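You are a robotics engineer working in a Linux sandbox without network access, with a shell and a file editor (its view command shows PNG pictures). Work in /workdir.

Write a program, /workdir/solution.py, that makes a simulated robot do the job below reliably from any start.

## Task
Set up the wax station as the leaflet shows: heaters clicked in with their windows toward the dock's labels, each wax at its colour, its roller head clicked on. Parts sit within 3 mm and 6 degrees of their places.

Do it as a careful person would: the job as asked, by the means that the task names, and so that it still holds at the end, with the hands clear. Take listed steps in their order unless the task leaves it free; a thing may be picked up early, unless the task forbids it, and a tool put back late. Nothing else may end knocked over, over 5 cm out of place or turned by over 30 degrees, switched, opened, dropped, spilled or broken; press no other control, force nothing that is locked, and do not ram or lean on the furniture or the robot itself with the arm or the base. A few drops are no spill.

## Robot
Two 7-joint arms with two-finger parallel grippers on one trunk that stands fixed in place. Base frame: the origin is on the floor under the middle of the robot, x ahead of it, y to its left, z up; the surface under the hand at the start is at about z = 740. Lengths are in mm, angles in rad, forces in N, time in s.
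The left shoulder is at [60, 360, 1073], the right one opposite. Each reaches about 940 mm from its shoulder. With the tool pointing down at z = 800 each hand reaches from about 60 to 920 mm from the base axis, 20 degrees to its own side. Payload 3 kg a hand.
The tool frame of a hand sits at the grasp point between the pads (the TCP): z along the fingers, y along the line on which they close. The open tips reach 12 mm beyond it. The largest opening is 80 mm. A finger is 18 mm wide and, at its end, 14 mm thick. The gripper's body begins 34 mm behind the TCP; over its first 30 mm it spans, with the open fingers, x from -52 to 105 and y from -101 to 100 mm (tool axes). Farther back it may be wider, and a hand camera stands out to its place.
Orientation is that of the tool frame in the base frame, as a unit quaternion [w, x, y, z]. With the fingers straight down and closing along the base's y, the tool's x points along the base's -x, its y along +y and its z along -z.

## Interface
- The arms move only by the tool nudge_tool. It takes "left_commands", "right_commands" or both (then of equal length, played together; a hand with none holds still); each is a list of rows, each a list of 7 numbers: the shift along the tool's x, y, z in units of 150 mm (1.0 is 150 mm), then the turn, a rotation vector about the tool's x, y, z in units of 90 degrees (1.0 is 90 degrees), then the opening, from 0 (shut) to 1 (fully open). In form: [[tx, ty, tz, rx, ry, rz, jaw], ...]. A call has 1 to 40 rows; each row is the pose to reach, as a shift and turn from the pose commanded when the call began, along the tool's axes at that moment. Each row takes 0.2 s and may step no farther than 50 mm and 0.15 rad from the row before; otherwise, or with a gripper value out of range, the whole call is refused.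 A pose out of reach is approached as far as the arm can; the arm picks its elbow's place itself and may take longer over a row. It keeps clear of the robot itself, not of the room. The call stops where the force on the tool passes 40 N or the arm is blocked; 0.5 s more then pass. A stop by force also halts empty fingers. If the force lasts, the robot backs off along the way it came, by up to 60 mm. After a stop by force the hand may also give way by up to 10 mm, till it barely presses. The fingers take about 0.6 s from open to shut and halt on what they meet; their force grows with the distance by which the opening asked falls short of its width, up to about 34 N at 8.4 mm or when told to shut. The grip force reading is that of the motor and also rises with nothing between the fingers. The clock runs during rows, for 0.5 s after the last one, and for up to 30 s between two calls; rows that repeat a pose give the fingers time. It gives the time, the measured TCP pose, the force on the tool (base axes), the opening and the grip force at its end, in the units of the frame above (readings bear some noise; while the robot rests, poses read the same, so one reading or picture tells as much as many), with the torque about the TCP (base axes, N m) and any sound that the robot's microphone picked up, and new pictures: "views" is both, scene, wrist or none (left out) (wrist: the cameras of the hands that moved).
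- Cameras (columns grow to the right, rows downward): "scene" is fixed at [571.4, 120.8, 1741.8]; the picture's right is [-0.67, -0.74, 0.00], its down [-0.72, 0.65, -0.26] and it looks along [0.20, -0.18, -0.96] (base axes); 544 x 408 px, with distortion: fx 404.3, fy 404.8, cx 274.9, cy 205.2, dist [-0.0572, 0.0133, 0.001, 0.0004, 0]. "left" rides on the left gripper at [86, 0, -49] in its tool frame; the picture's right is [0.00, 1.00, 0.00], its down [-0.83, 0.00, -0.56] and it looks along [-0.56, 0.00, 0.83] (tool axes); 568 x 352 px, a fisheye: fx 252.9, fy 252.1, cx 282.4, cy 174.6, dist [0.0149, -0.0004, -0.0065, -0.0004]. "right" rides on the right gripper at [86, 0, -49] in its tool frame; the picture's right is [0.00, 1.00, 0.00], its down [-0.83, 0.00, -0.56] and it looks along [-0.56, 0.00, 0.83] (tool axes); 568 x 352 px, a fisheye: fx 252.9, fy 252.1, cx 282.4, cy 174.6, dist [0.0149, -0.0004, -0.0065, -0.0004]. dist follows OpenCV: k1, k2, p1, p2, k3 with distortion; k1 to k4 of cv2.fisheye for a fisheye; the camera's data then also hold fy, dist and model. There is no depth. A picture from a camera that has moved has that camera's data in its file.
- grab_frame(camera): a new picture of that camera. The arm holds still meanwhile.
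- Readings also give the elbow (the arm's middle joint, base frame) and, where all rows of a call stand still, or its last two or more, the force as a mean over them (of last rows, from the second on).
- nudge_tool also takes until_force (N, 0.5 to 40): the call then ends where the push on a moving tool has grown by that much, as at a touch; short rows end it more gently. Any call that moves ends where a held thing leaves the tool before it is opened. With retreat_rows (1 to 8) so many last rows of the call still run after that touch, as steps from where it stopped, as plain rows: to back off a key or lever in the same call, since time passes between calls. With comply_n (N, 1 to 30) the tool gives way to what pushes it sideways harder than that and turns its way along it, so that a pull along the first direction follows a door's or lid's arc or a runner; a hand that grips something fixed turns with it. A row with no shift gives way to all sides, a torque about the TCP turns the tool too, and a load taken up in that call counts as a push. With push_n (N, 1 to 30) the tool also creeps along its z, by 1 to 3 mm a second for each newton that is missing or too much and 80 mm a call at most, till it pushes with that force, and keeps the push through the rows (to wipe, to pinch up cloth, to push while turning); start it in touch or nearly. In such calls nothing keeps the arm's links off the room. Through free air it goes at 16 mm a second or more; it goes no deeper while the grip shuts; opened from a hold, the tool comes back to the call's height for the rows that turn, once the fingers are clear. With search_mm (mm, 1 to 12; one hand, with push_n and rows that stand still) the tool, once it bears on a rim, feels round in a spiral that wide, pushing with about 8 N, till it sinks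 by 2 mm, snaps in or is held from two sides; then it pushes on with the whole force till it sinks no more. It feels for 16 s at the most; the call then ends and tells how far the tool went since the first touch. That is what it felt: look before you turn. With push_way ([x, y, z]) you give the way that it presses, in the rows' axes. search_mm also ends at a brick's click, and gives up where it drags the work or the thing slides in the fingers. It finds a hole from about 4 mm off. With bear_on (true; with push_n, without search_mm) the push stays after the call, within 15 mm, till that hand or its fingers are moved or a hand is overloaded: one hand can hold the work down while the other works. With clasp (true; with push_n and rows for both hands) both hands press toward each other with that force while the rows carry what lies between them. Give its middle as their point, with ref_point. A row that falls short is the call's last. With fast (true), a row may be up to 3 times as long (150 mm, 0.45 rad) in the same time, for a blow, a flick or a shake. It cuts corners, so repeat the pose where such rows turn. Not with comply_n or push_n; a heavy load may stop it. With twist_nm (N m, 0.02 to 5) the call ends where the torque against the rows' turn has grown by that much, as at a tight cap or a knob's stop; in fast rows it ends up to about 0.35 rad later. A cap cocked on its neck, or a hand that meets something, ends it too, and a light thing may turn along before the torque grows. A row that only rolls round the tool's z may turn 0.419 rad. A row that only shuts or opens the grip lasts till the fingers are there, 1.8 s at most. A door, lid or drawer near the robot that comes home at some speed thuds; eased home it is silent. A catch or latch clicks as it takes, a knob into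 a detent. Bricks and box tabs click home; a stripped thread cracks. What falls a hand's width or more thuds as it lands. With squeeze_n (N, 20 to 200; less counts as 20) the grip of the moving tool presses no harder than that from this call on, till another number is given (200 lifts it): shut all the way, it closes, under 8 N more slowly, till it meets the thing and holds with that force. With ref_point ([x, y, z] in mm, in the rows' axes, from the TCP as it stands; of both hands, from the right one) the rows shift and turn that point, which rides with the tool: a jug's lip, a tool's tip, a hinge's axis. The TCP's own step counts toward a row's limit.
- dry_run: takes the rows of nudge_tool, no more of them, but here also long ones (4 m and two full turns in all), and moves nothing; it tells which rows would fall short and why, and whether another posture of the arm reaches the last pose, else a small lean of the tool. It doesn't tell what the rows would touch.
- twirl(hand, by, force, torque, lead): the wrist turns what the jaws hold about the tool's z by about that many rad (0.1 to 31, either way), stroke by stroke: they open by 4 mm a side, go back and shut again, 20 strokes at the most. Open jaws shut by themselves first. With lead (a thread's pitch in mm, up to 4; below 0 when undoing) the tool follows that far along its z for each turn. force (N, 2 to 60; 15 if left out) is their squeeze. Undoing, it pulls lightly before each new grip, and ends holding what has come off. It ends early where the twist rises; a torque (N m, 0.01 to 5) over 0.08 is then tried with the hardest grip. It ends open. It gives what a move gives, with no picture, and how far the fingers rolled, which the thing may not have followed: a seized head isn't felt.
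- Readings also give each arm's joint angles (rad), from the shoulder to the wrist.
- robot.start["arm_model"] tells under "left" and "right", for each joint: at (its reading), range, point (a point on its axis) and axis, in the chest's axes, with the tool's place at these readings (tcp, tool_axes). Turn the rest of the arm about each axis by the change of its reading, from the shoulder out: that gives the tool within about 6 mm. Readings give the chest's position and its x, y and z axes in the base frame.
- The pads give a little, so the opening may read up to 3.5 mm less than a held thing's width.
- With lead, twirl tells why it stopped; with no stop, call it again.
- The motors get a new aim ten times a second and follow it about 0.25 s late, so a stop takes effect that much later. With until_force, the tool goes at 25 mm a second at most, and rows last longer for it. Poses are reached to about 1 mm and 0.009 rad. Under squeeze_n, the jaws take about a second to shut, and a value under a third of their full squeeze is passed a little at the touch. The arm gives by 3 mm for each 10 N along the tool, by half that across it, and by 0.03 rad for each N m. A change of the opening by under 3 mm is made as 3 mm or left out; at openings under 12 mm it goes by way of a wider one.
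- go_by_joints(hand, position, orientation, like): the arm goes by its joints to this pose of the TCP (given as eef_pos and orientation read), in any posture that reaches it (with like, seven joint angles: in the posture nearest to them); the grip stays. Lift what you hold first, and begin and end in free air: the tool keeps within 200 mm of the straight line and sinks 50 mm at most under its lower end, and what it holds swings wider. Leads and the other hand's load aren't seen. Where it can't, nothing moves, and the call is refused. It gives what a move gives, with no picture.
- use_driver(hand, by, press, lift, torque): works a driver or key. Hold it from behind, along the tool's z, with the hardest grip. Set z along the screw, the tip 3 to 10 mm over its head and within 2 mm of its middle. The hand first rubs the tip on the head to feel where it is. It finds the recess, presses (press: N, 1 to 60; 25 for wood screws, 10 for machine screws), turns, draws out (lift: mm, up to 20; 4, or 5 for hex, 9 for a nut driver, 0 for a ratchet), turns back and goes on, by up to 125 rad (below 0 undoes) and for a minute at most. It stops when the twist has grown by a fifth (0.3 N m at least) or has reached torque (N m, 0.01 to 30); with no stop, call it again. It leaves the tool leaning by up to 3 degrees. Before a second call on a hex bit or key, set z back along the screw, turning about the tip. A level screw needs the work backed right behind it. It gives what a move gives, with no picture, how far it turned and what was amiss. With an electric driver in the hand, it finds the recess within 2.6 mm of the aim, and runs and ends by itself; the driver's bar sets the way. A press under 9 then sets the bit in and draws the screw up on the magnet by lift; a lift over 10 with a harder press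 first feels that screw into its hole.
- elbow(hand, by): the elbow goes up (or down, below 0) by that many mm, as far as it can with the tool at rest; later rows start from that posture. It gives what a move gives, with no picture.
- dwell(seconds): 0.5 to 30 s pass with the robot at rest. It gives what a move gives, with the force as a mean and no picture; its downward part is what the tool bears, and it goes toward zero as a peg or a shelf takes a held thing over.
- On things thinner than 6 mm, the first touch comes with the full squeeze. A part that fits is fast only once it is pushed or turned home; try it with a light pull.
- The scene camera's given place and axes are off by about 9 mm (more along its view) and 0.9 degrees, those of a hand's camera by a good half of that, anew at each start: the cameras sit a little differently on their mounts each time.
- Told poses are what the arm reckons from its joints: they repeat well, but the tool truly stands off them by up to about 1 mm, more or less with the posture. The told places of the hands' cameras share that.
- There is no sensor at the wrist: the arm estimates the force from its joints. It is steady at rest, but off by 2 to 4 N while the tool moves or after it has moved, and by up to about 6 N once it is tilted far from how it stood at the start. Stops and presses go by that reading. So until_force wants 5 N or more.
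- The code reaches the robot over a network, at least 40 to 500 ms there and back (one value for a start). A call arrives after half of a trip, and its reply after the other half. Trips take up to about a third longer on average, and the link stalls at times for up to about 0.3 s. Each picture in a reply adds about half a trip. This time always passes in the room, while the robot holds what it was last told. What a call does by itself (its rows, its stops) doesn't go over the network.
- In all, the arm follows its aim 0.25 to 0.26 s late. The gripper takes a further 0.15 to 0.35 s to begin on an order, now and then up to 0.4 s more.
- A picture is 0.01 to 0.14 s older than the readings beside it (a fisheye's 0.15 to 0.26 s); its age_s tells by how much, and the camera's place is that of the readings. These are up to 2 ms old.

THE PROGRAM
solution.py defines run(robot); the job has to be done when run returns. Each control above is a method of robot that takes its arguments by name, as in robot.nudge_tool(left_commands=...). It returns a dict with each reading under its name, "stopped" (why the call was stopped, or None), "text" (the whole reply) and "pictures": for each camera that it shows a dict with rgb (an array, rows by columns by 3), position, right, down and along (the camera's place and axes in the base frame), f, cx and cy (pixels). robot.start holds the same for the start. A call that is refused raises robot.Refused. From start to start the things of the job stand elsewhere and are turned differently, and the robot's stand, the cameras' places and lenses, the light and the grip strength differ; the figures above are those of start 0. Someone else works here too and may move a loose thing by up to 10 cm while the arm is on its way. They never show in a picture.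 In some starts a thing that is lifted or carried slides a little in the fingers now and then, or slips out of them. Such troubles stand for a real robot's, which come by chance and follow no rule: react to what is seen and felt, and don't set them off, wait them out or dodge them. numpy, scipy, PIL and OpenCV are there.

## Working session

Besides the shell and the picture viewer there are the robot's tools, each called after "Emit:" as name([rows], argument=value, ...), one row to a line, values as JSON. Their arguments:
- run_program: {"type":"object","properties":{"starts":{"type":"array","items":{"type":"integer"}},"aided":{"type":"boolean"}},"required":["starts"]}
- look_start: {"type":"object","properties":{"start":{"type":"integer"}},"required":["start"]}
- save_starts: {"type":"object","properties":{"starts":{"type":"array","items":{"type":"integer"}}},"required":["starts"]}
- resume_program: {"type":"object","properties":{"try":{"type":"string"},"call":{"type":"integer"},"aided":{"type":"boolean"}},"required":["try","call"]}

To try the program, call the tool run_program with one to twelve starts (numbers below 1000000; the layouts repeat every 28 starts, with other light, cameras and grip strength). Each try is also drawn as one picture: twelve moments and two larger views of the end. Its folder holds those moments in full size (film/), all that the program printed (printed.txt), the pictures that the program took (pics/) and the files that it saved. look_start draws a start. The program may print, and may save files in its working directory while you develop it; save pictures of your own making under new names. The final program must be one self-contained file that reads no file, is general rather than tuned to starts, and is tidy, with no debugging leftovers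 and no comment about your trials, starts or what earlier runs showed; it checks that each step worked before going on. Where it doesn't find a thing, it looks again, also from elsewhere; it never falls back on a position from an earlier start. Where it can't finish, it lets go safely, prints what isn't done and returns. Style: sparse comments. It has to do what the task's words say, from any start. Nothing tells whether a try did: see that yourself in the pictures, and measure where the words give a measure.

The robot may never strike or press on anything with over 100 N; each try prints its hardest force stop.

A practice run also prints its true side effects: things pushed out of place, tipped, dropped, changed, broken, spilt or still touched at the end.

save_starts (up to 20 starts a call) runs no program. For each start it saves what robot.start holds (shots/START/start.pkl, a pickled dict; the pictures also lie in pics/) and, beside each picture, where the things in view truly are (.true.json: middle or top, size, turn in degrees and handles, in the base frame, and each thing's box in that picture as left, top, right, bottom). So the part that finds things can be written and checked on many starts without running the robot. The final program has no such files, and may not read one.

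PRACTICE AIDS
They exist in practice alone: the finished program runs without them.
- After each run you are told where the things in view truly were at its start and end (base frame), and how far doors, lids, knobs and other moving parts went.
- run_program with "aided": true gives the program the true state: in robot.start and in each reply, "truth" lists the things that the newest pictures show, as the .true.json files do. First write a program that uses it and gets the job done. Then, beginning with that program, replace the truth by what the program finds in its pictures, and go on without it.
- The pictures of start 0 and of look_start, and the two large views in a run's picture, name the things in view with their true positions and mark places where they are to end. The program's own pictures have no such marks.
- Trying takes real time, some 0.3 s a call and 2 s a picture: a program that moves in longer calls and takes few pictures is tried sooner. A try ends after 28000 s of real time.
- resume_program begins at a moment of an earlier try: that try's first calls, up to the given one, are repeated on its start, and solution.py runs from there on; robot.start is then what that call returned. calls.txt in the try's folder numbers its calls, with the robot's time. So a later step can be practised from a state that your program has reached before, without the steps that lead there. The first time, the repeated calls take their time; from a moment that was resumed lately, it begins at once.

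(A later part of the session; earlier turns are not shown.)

View /tmp/all452.png

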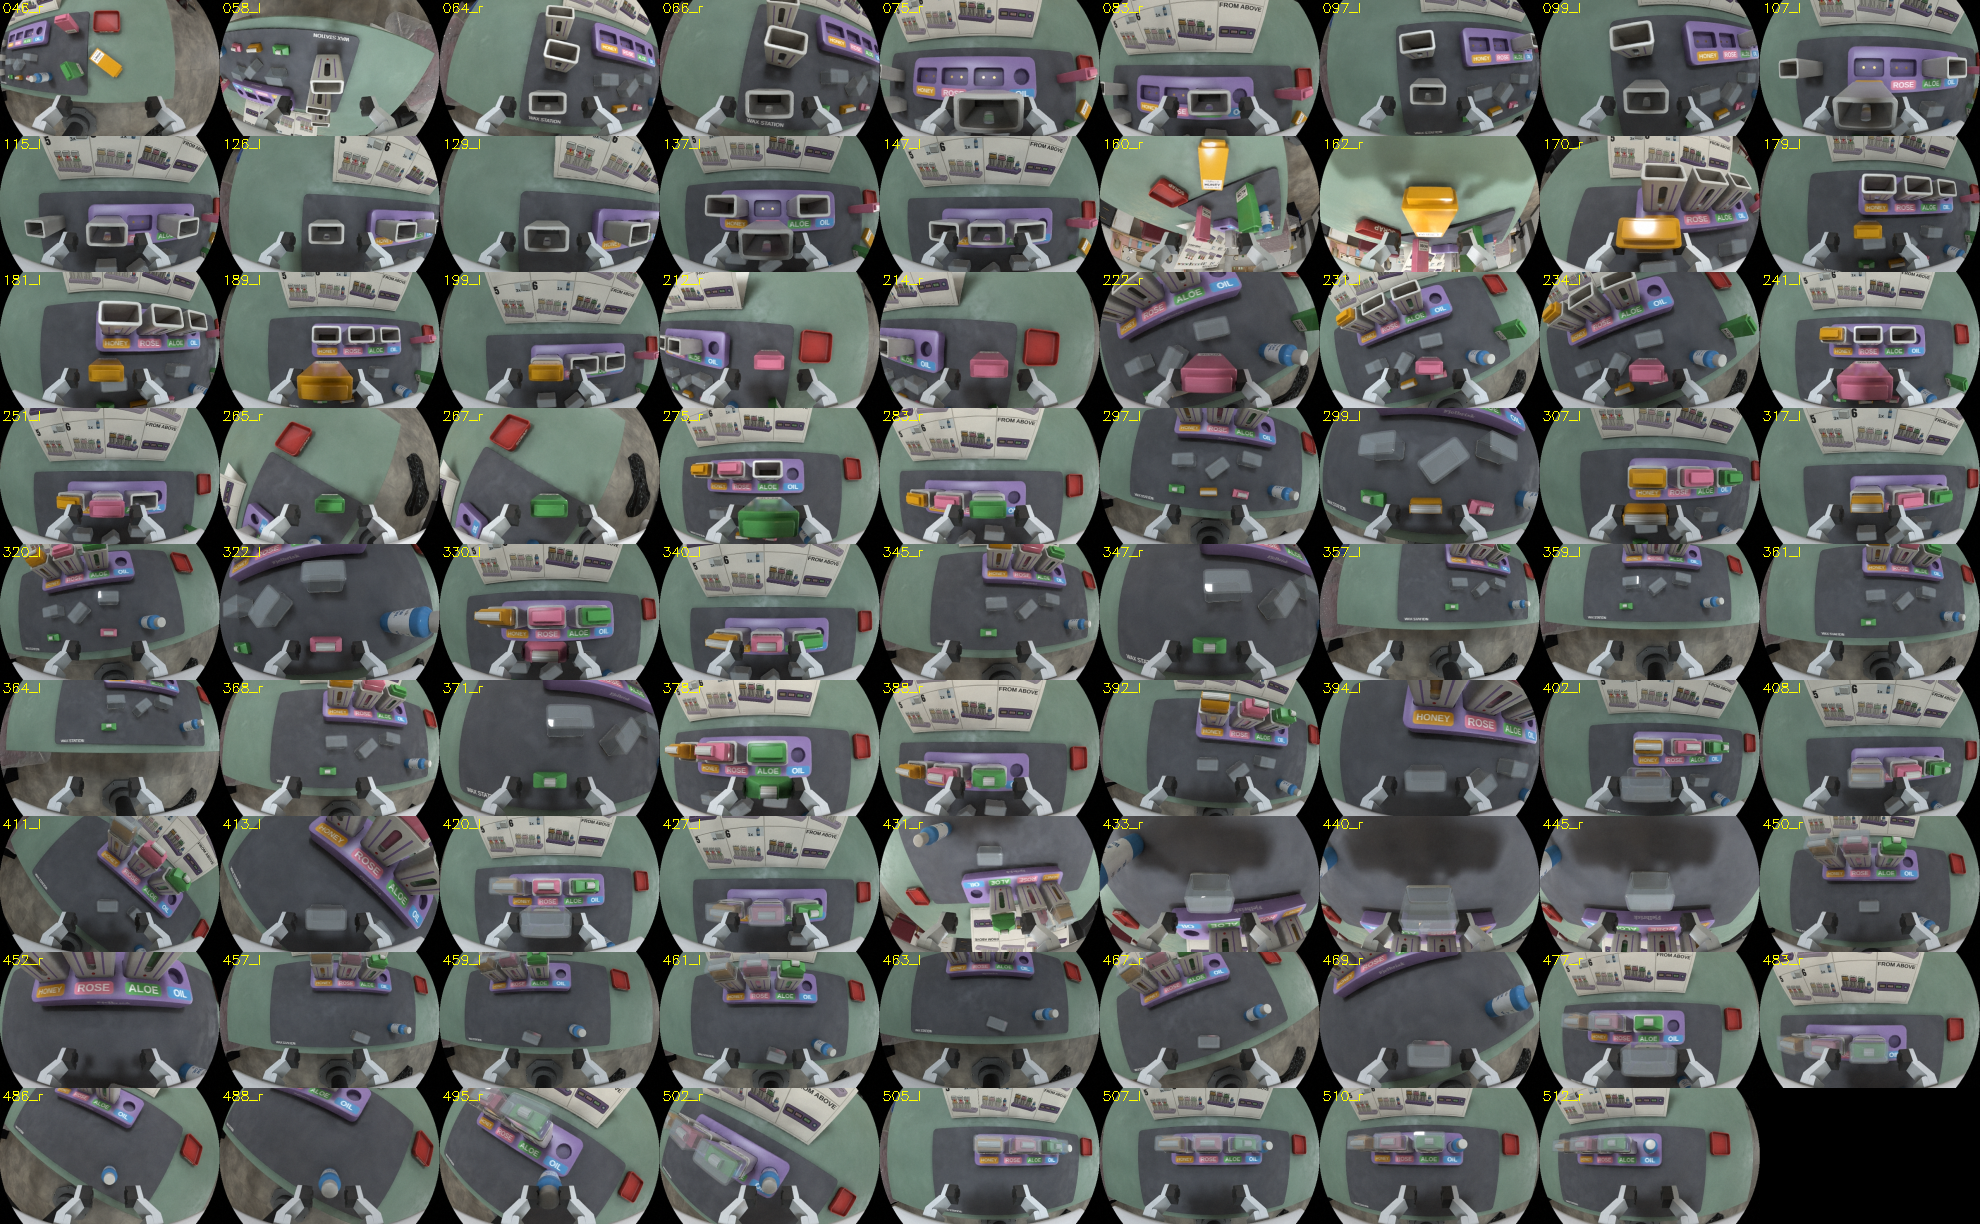

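View /tmp/all444.png

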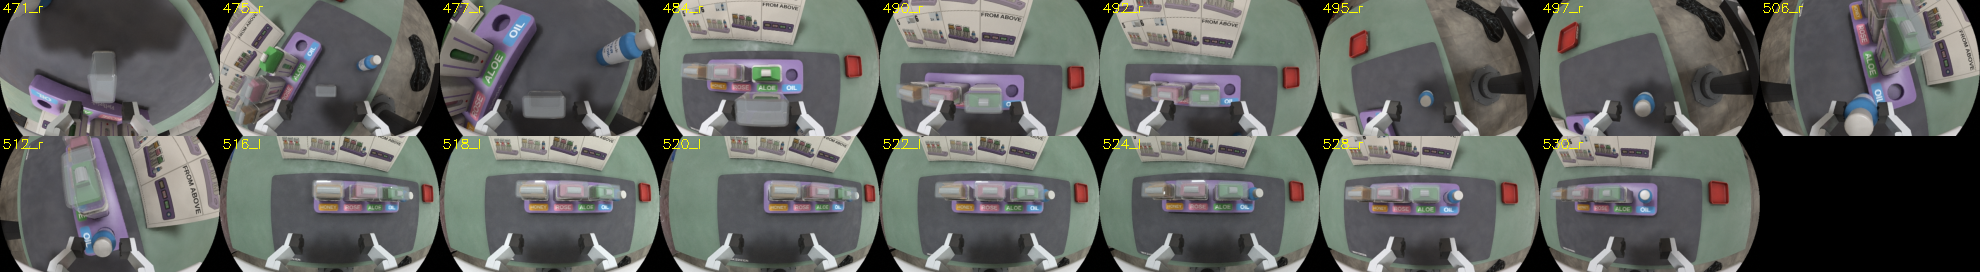

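View /tmp/all445.png

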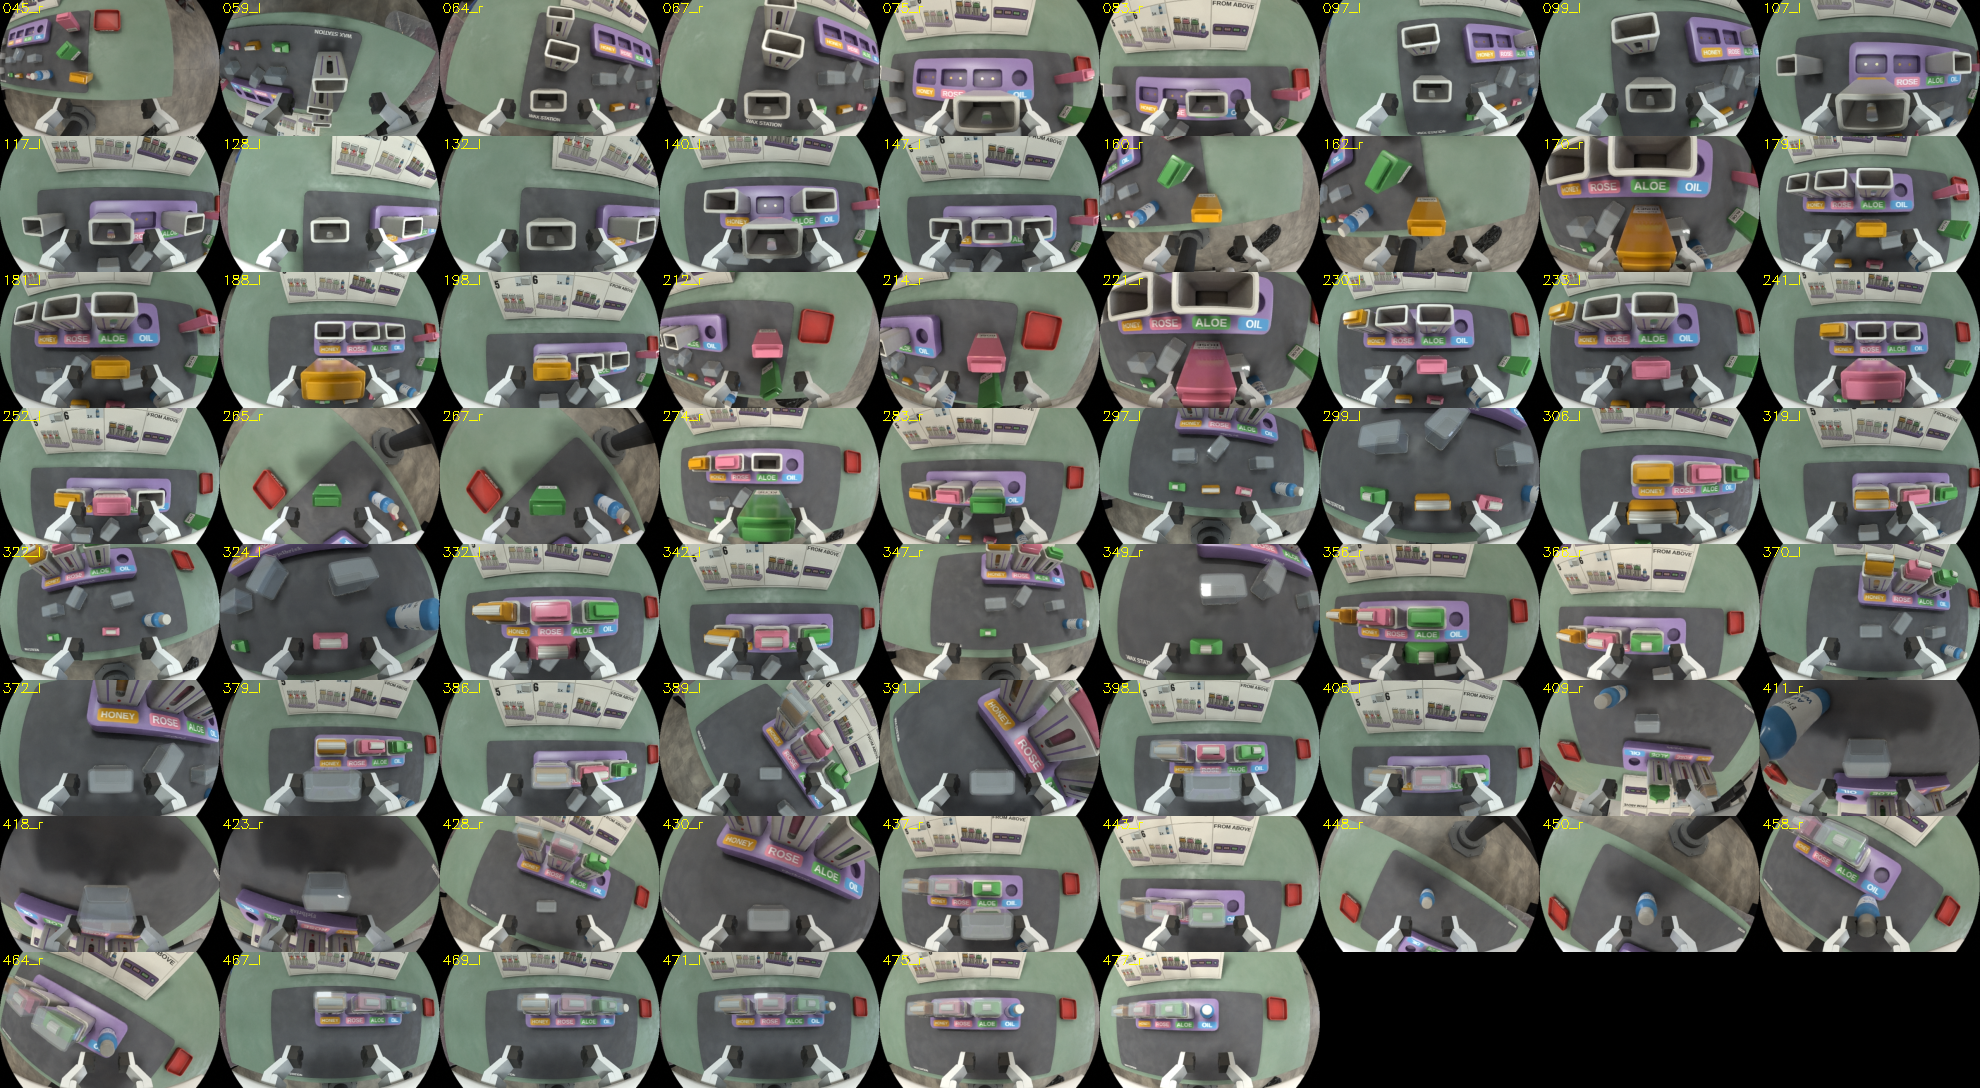

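View /tmp/all446.png

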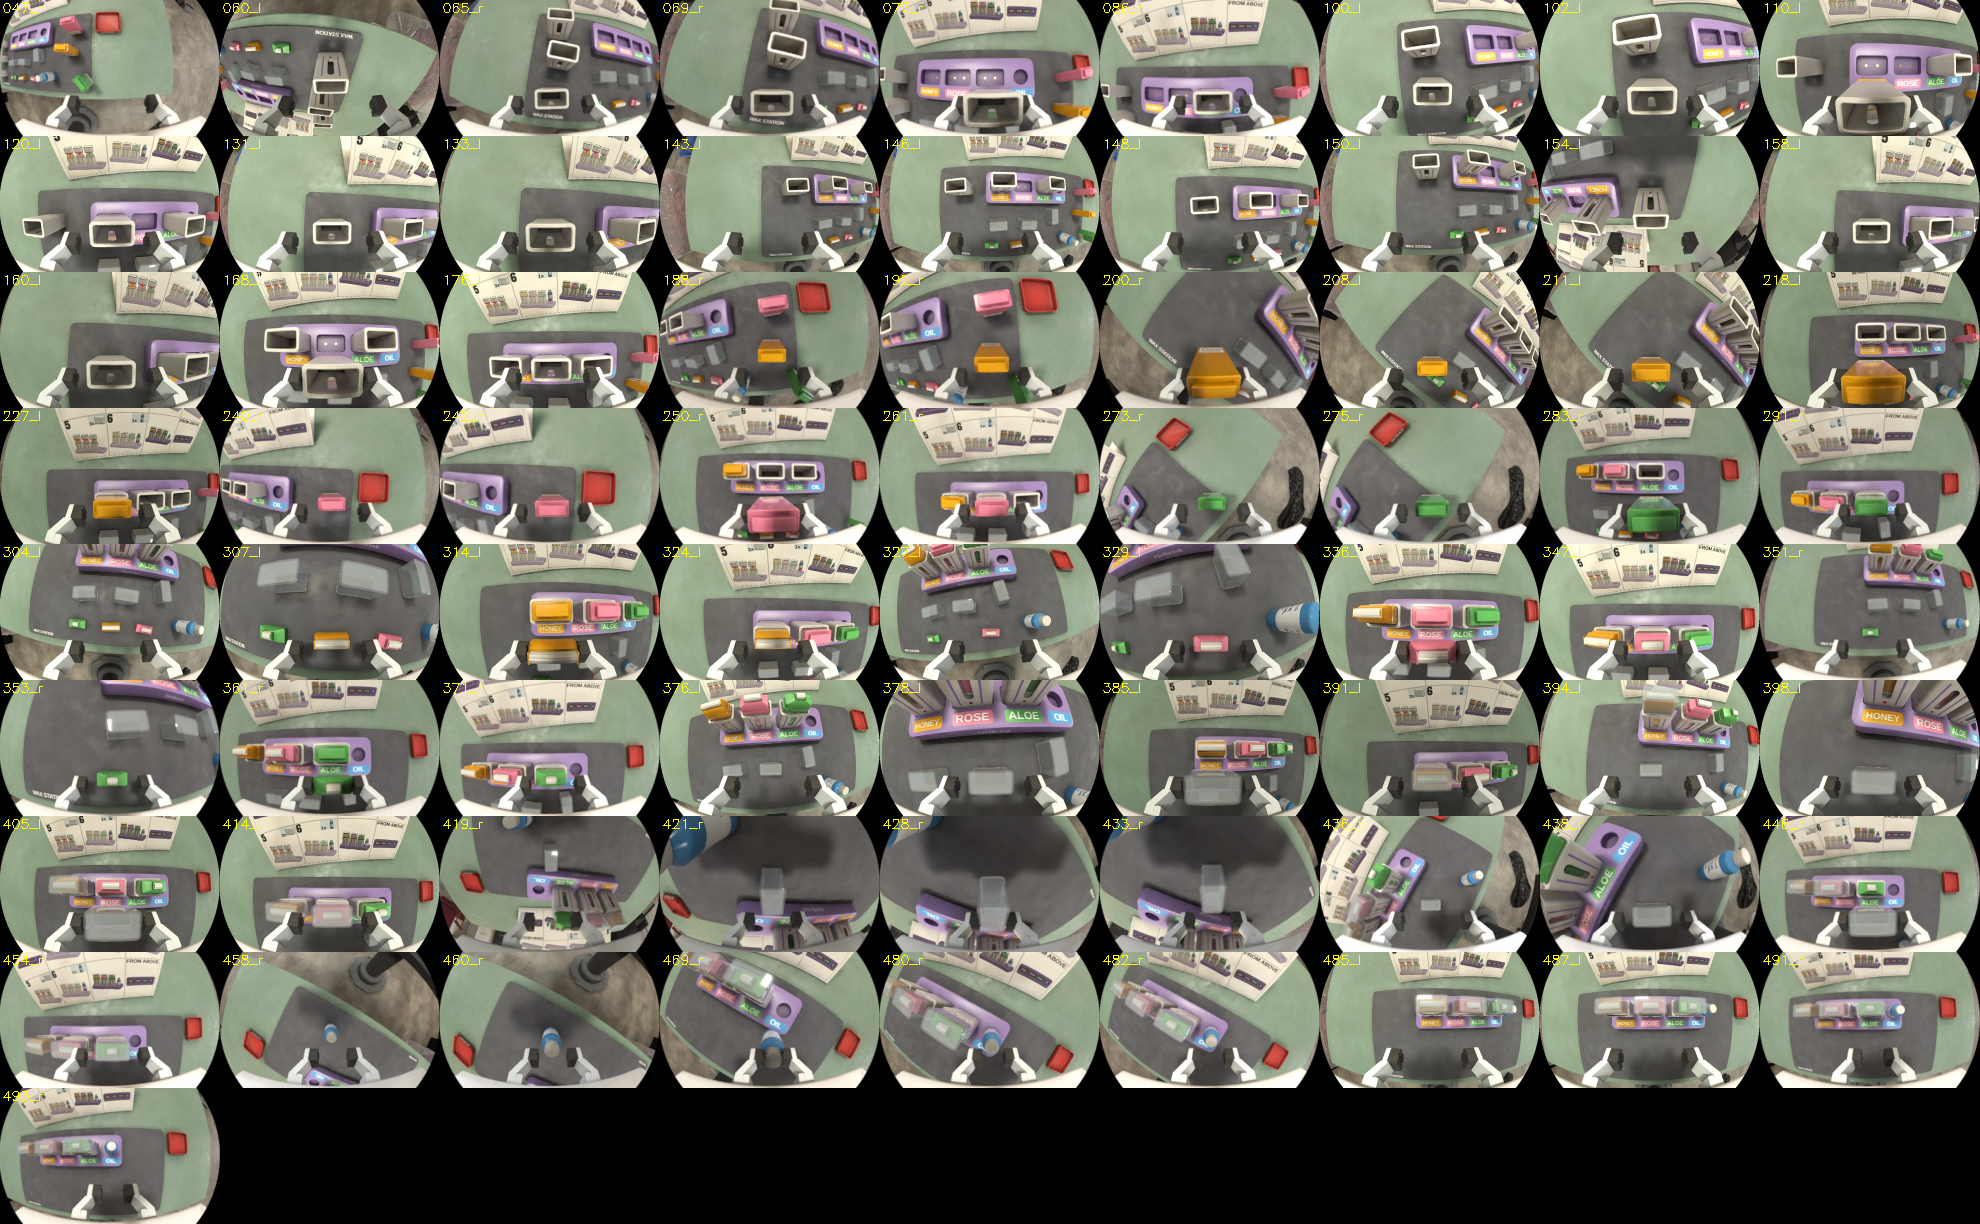

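View /tmp/all447.png

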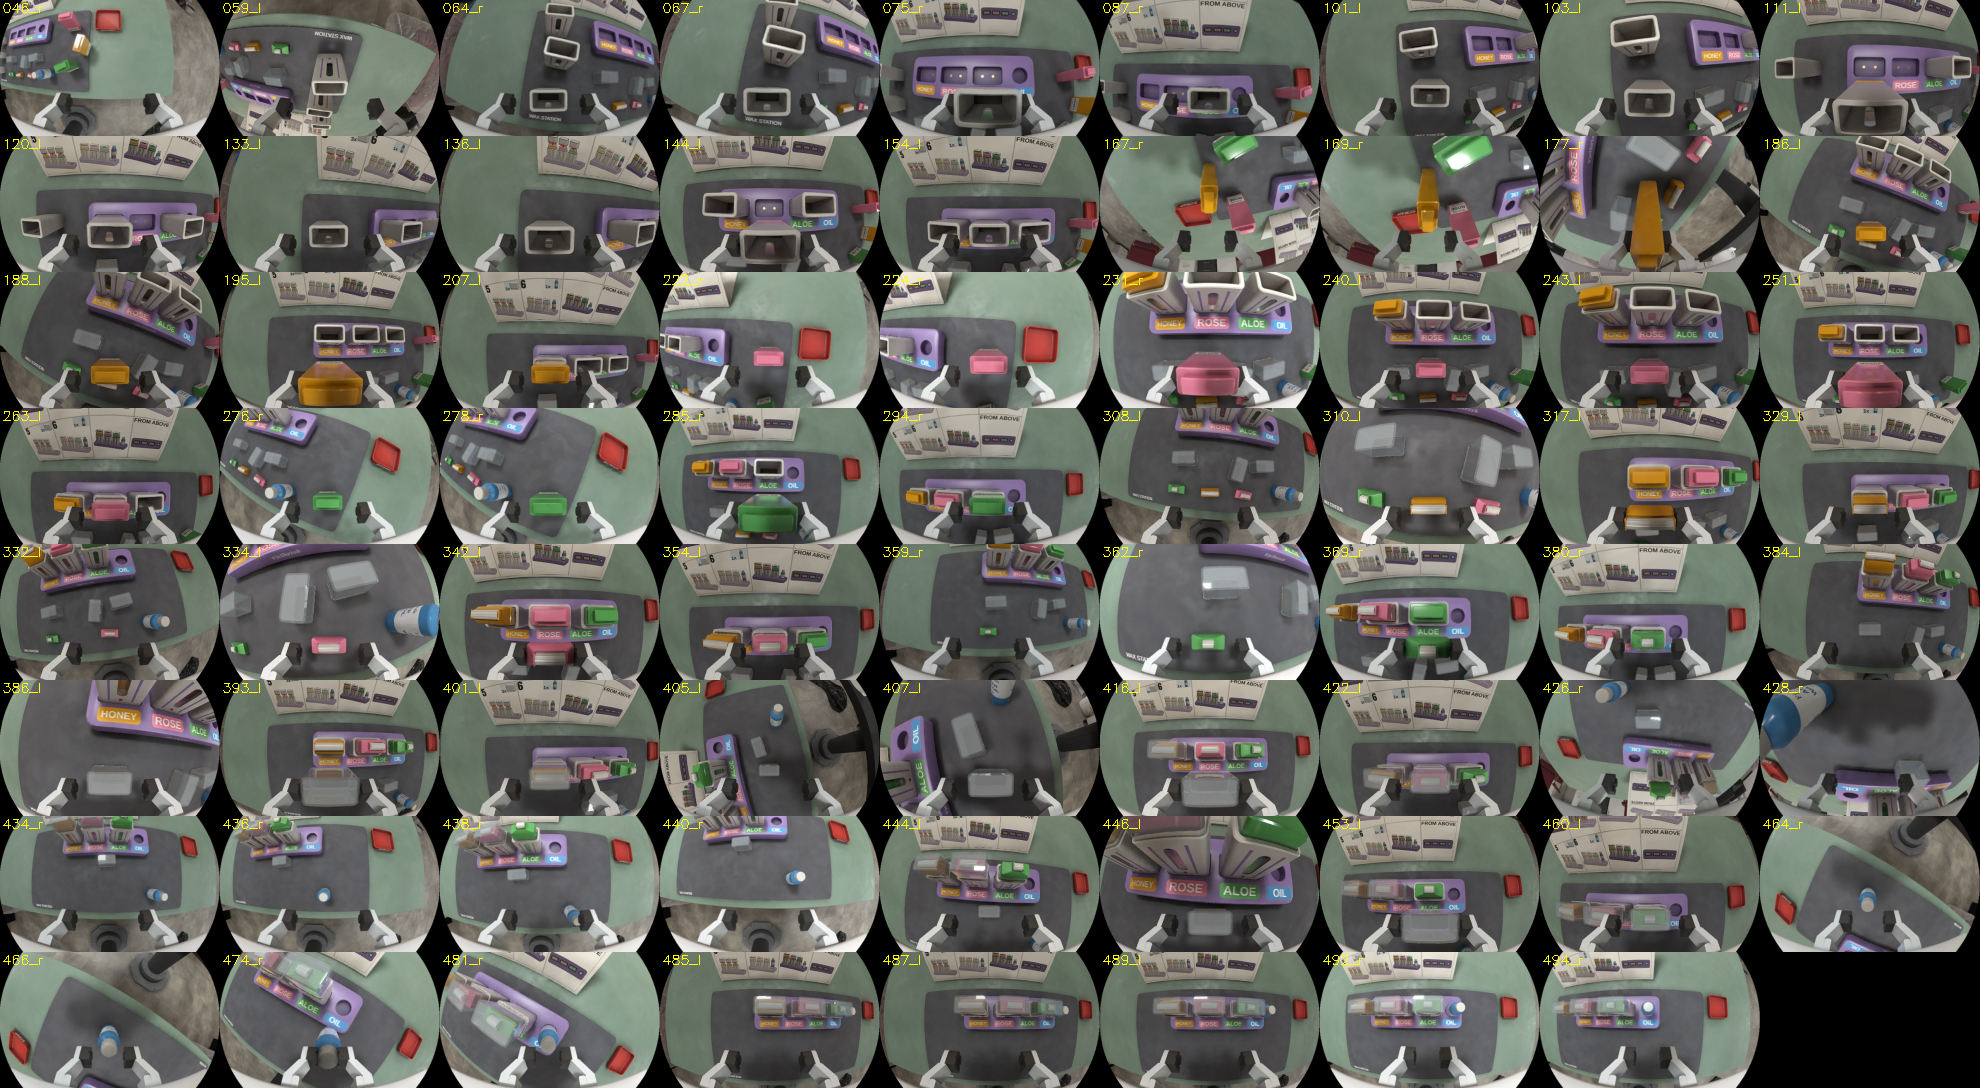

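View /tmp/all448.png

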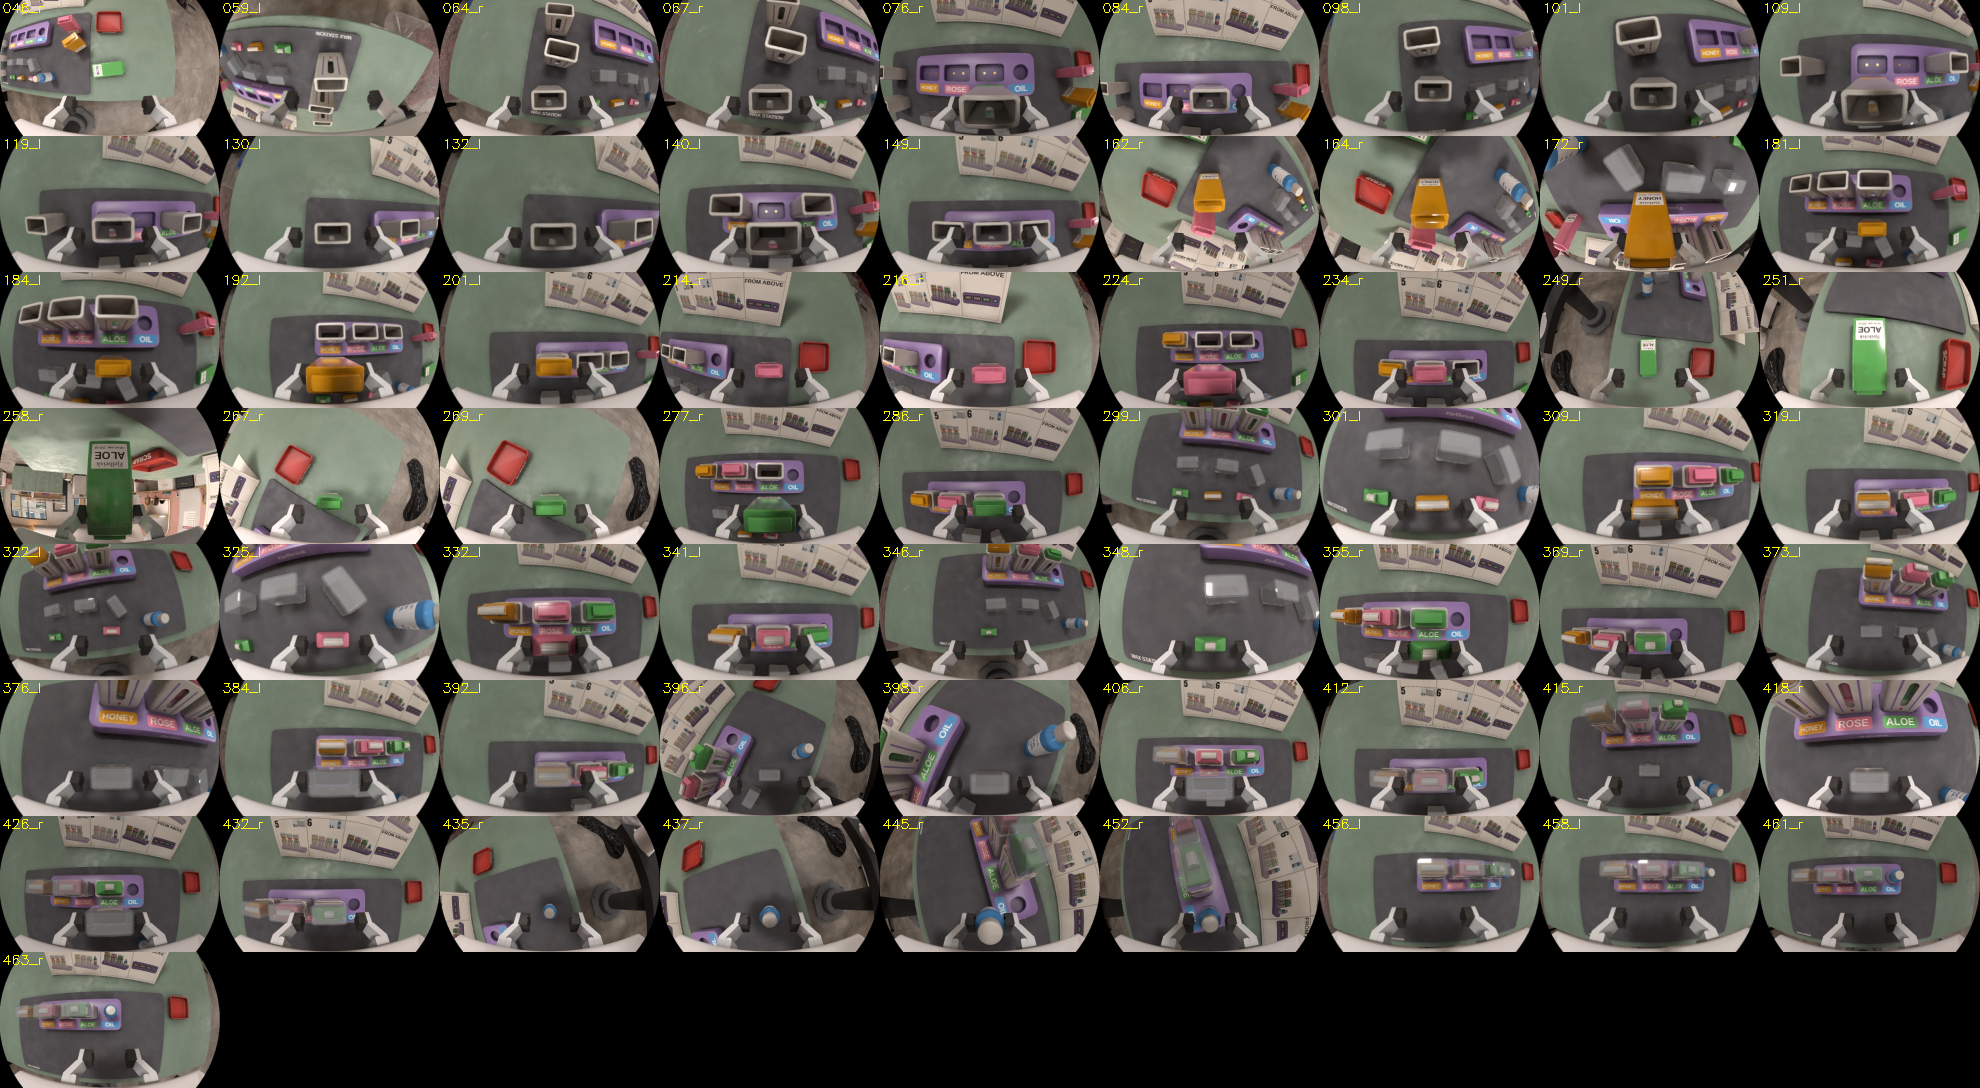

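View /tmp/all449.png

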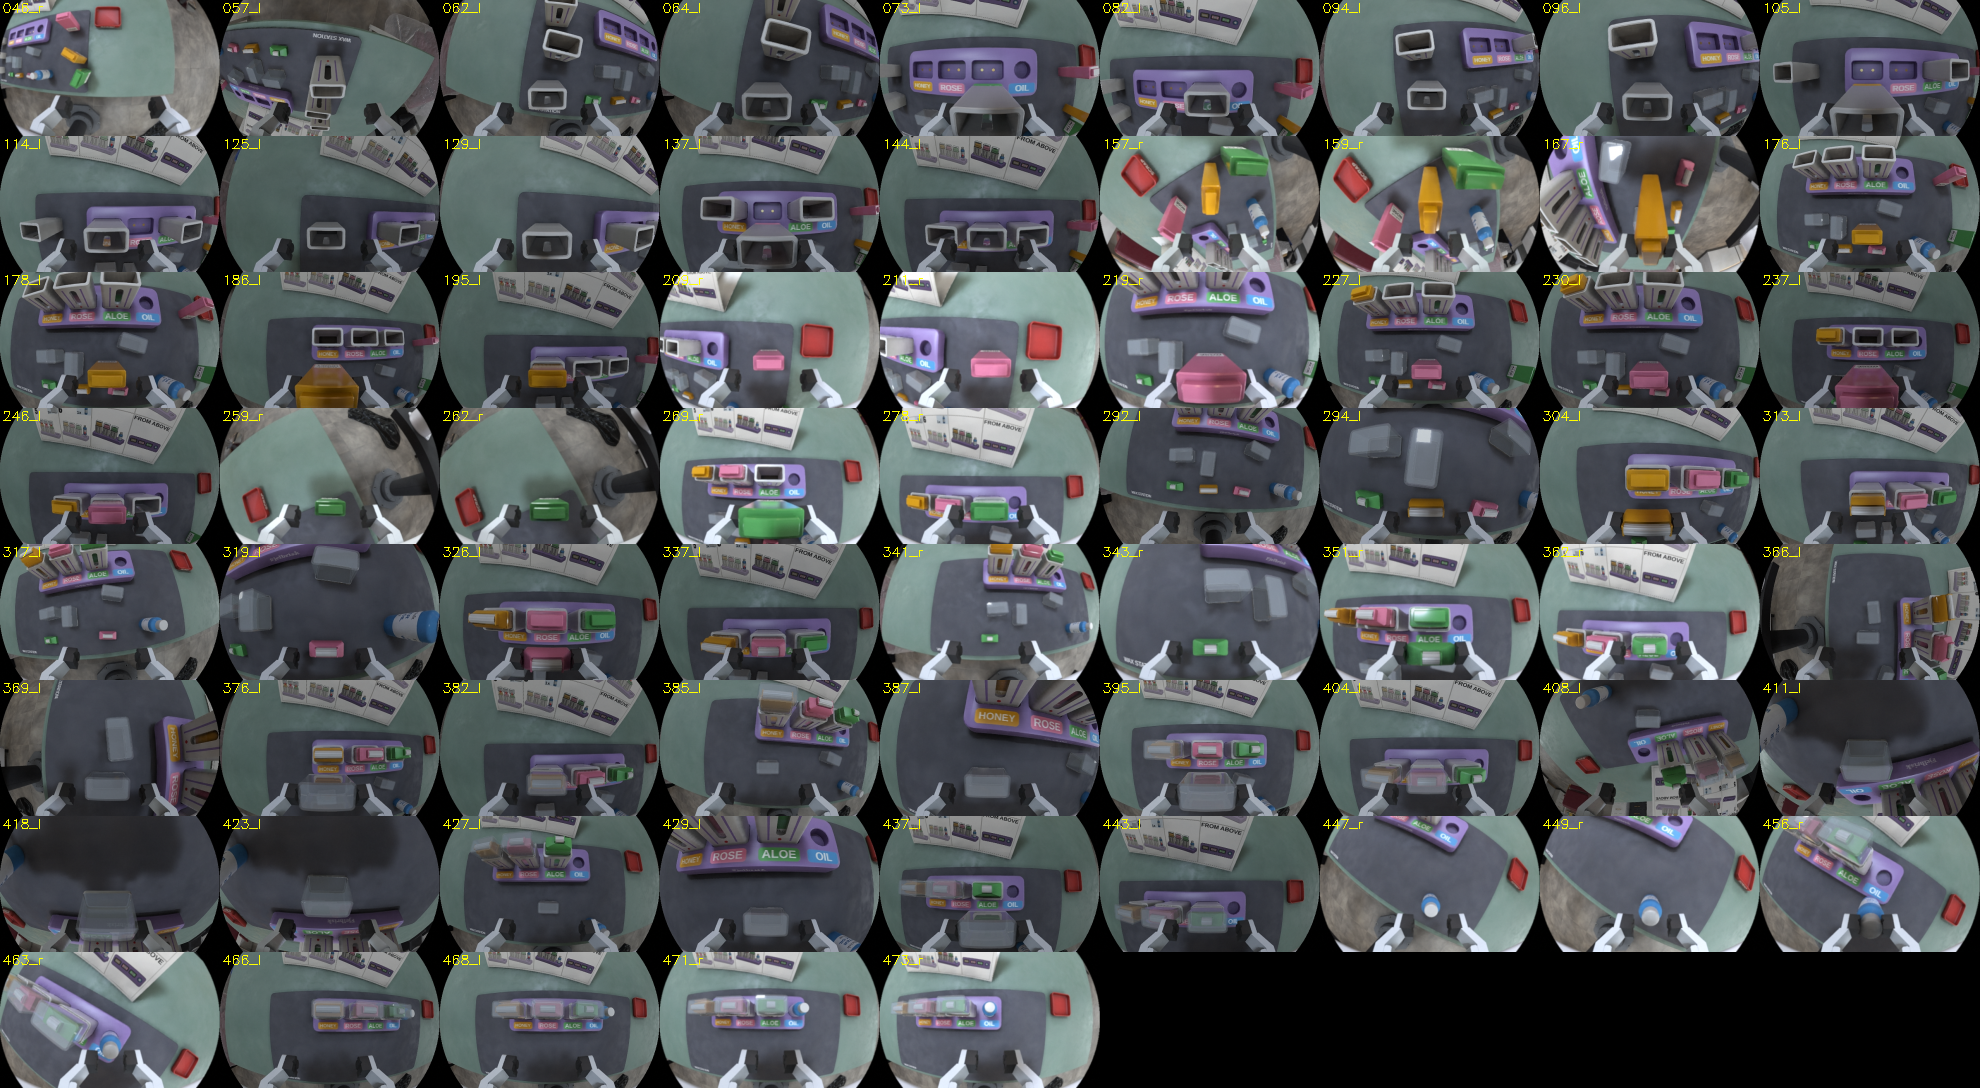

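View /tmp/all450.png

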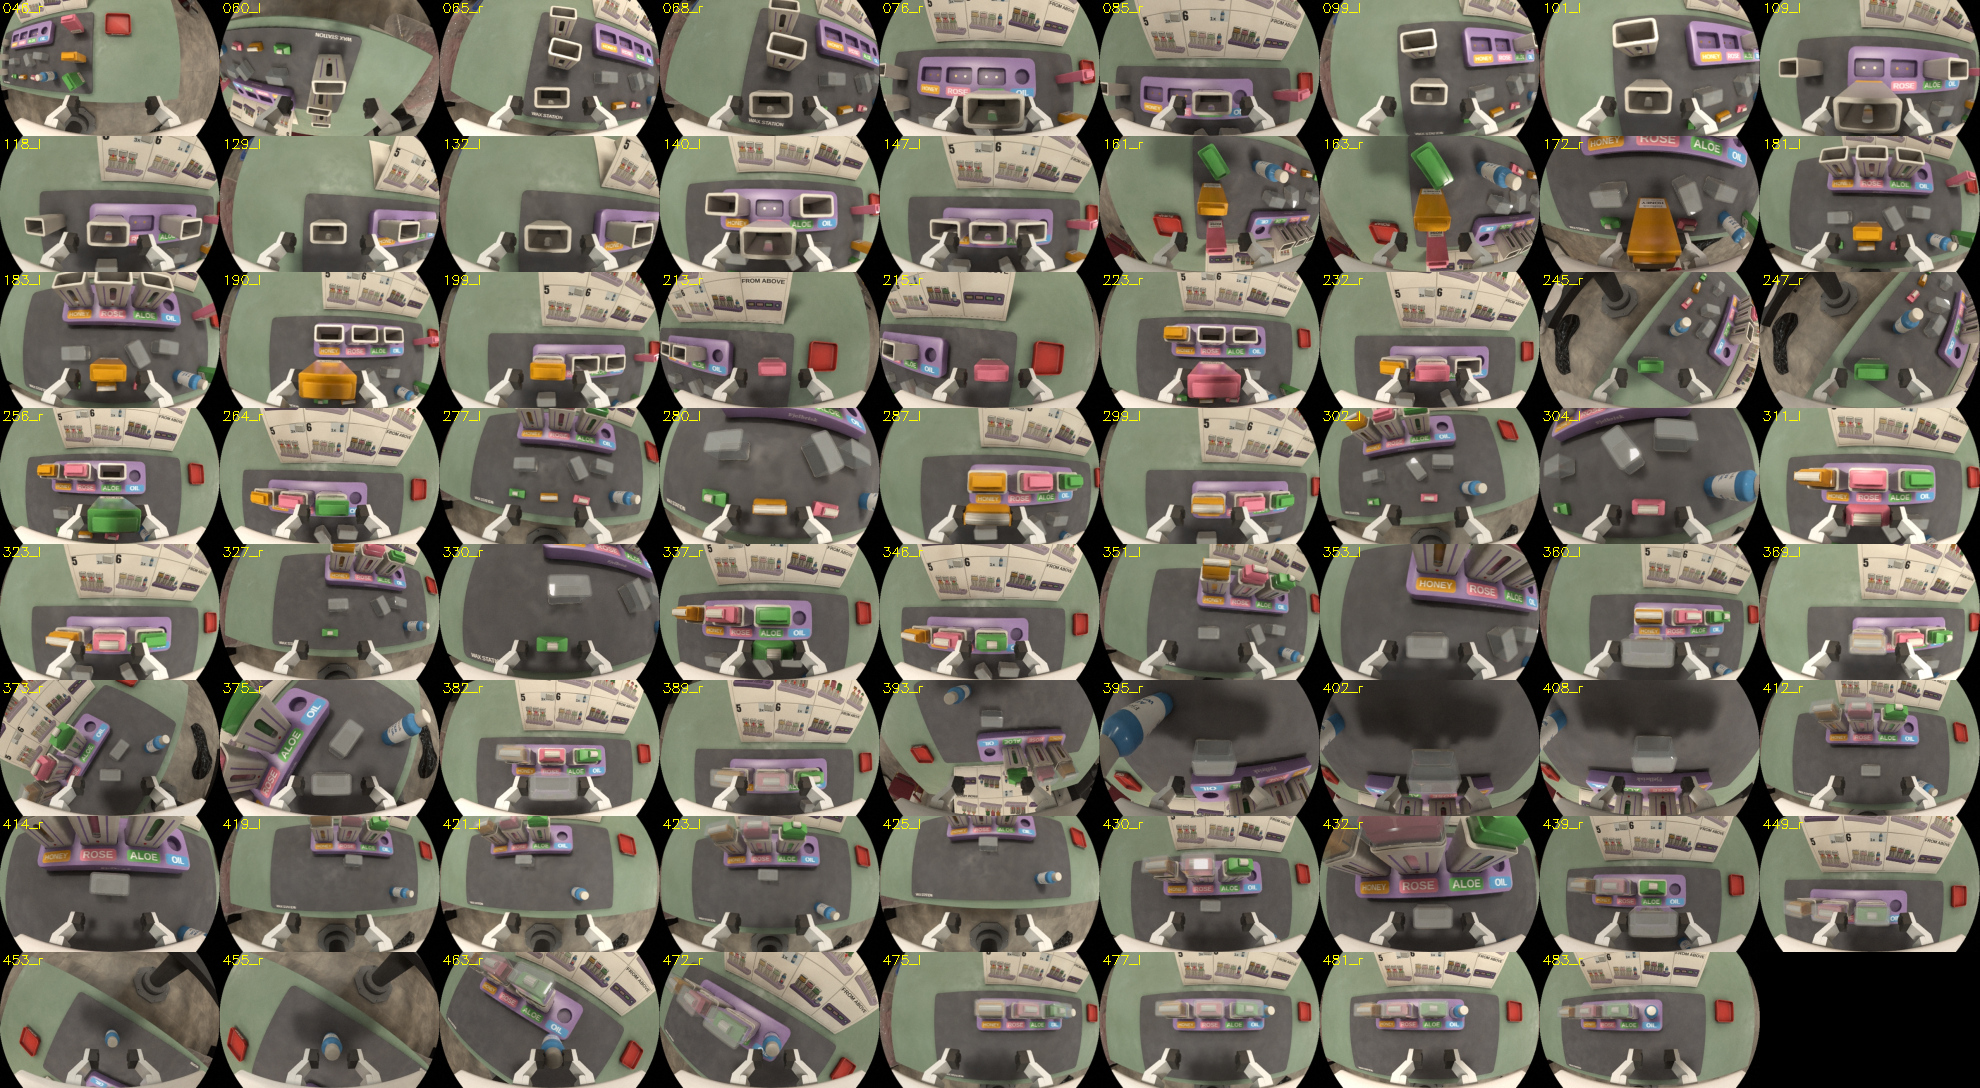

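View /tmp/all453.png

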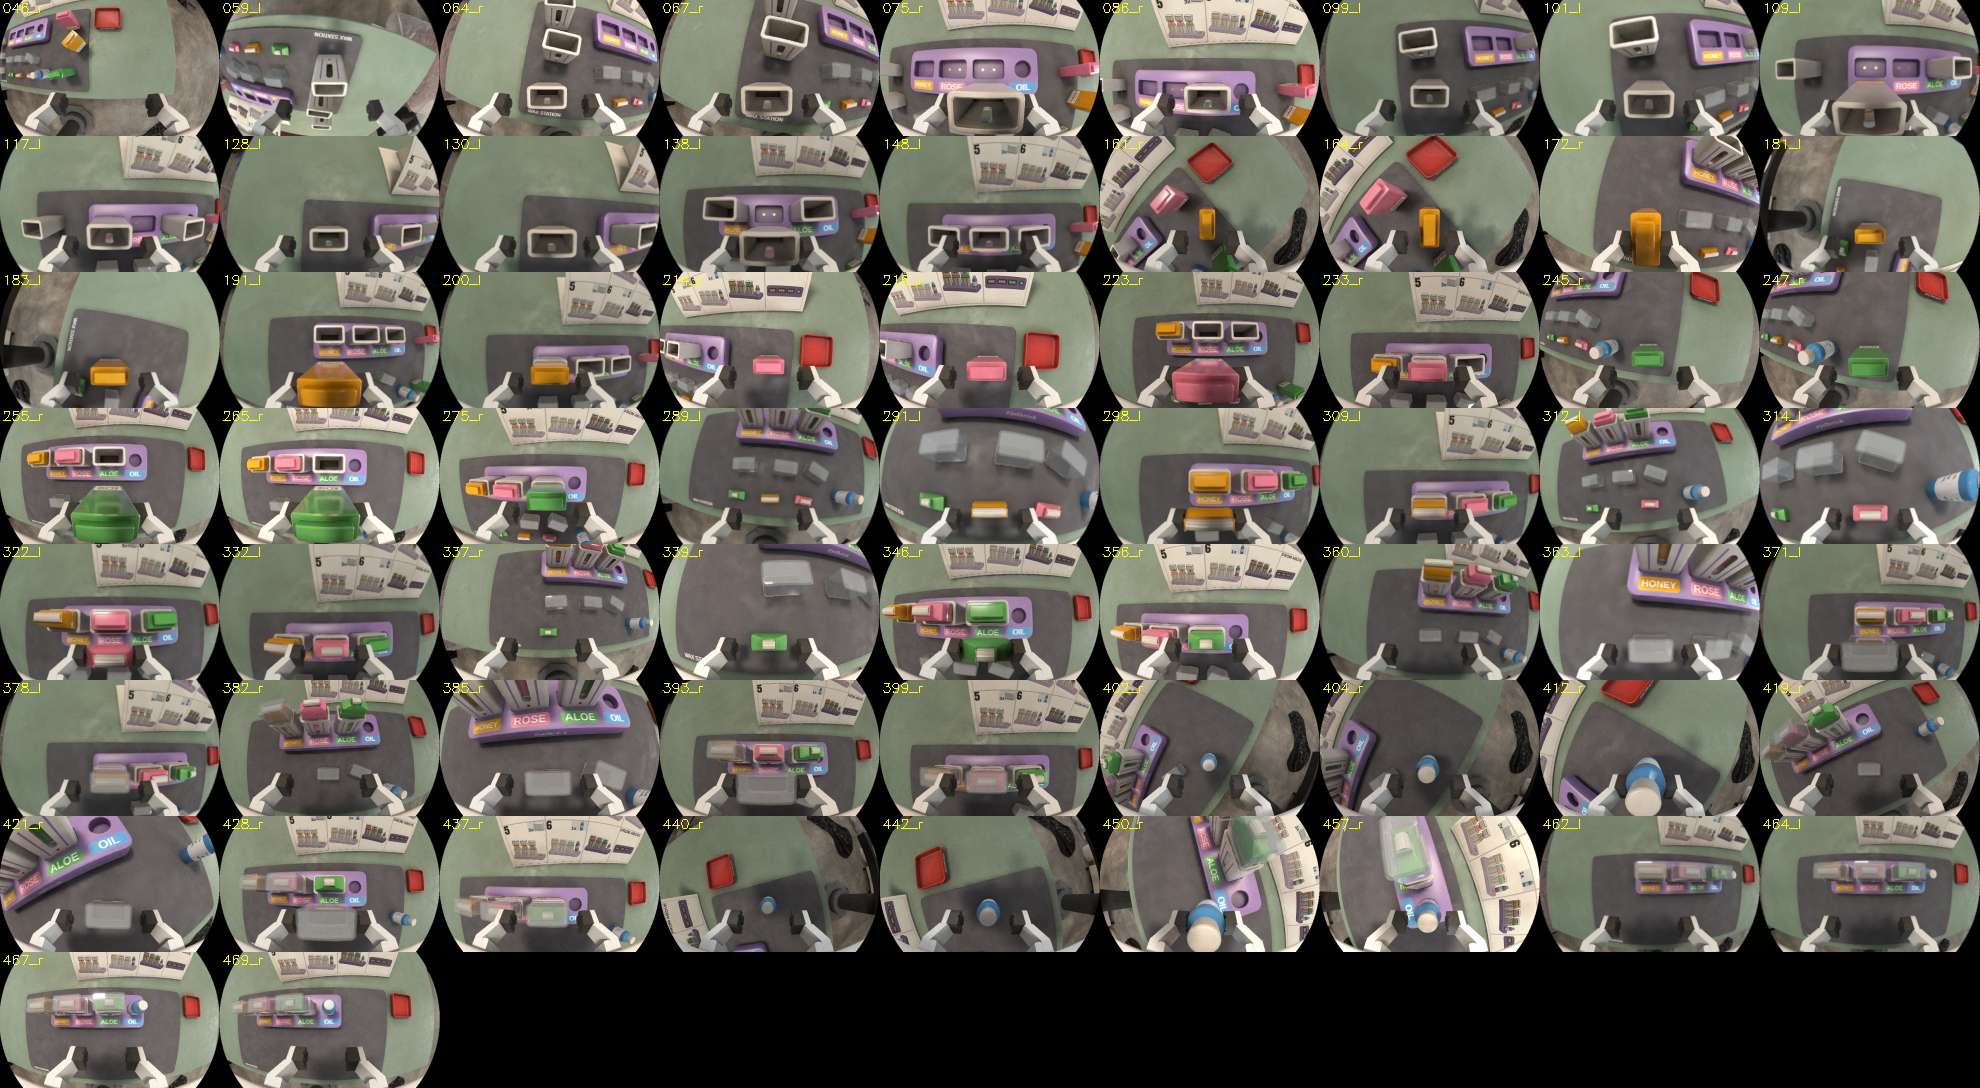

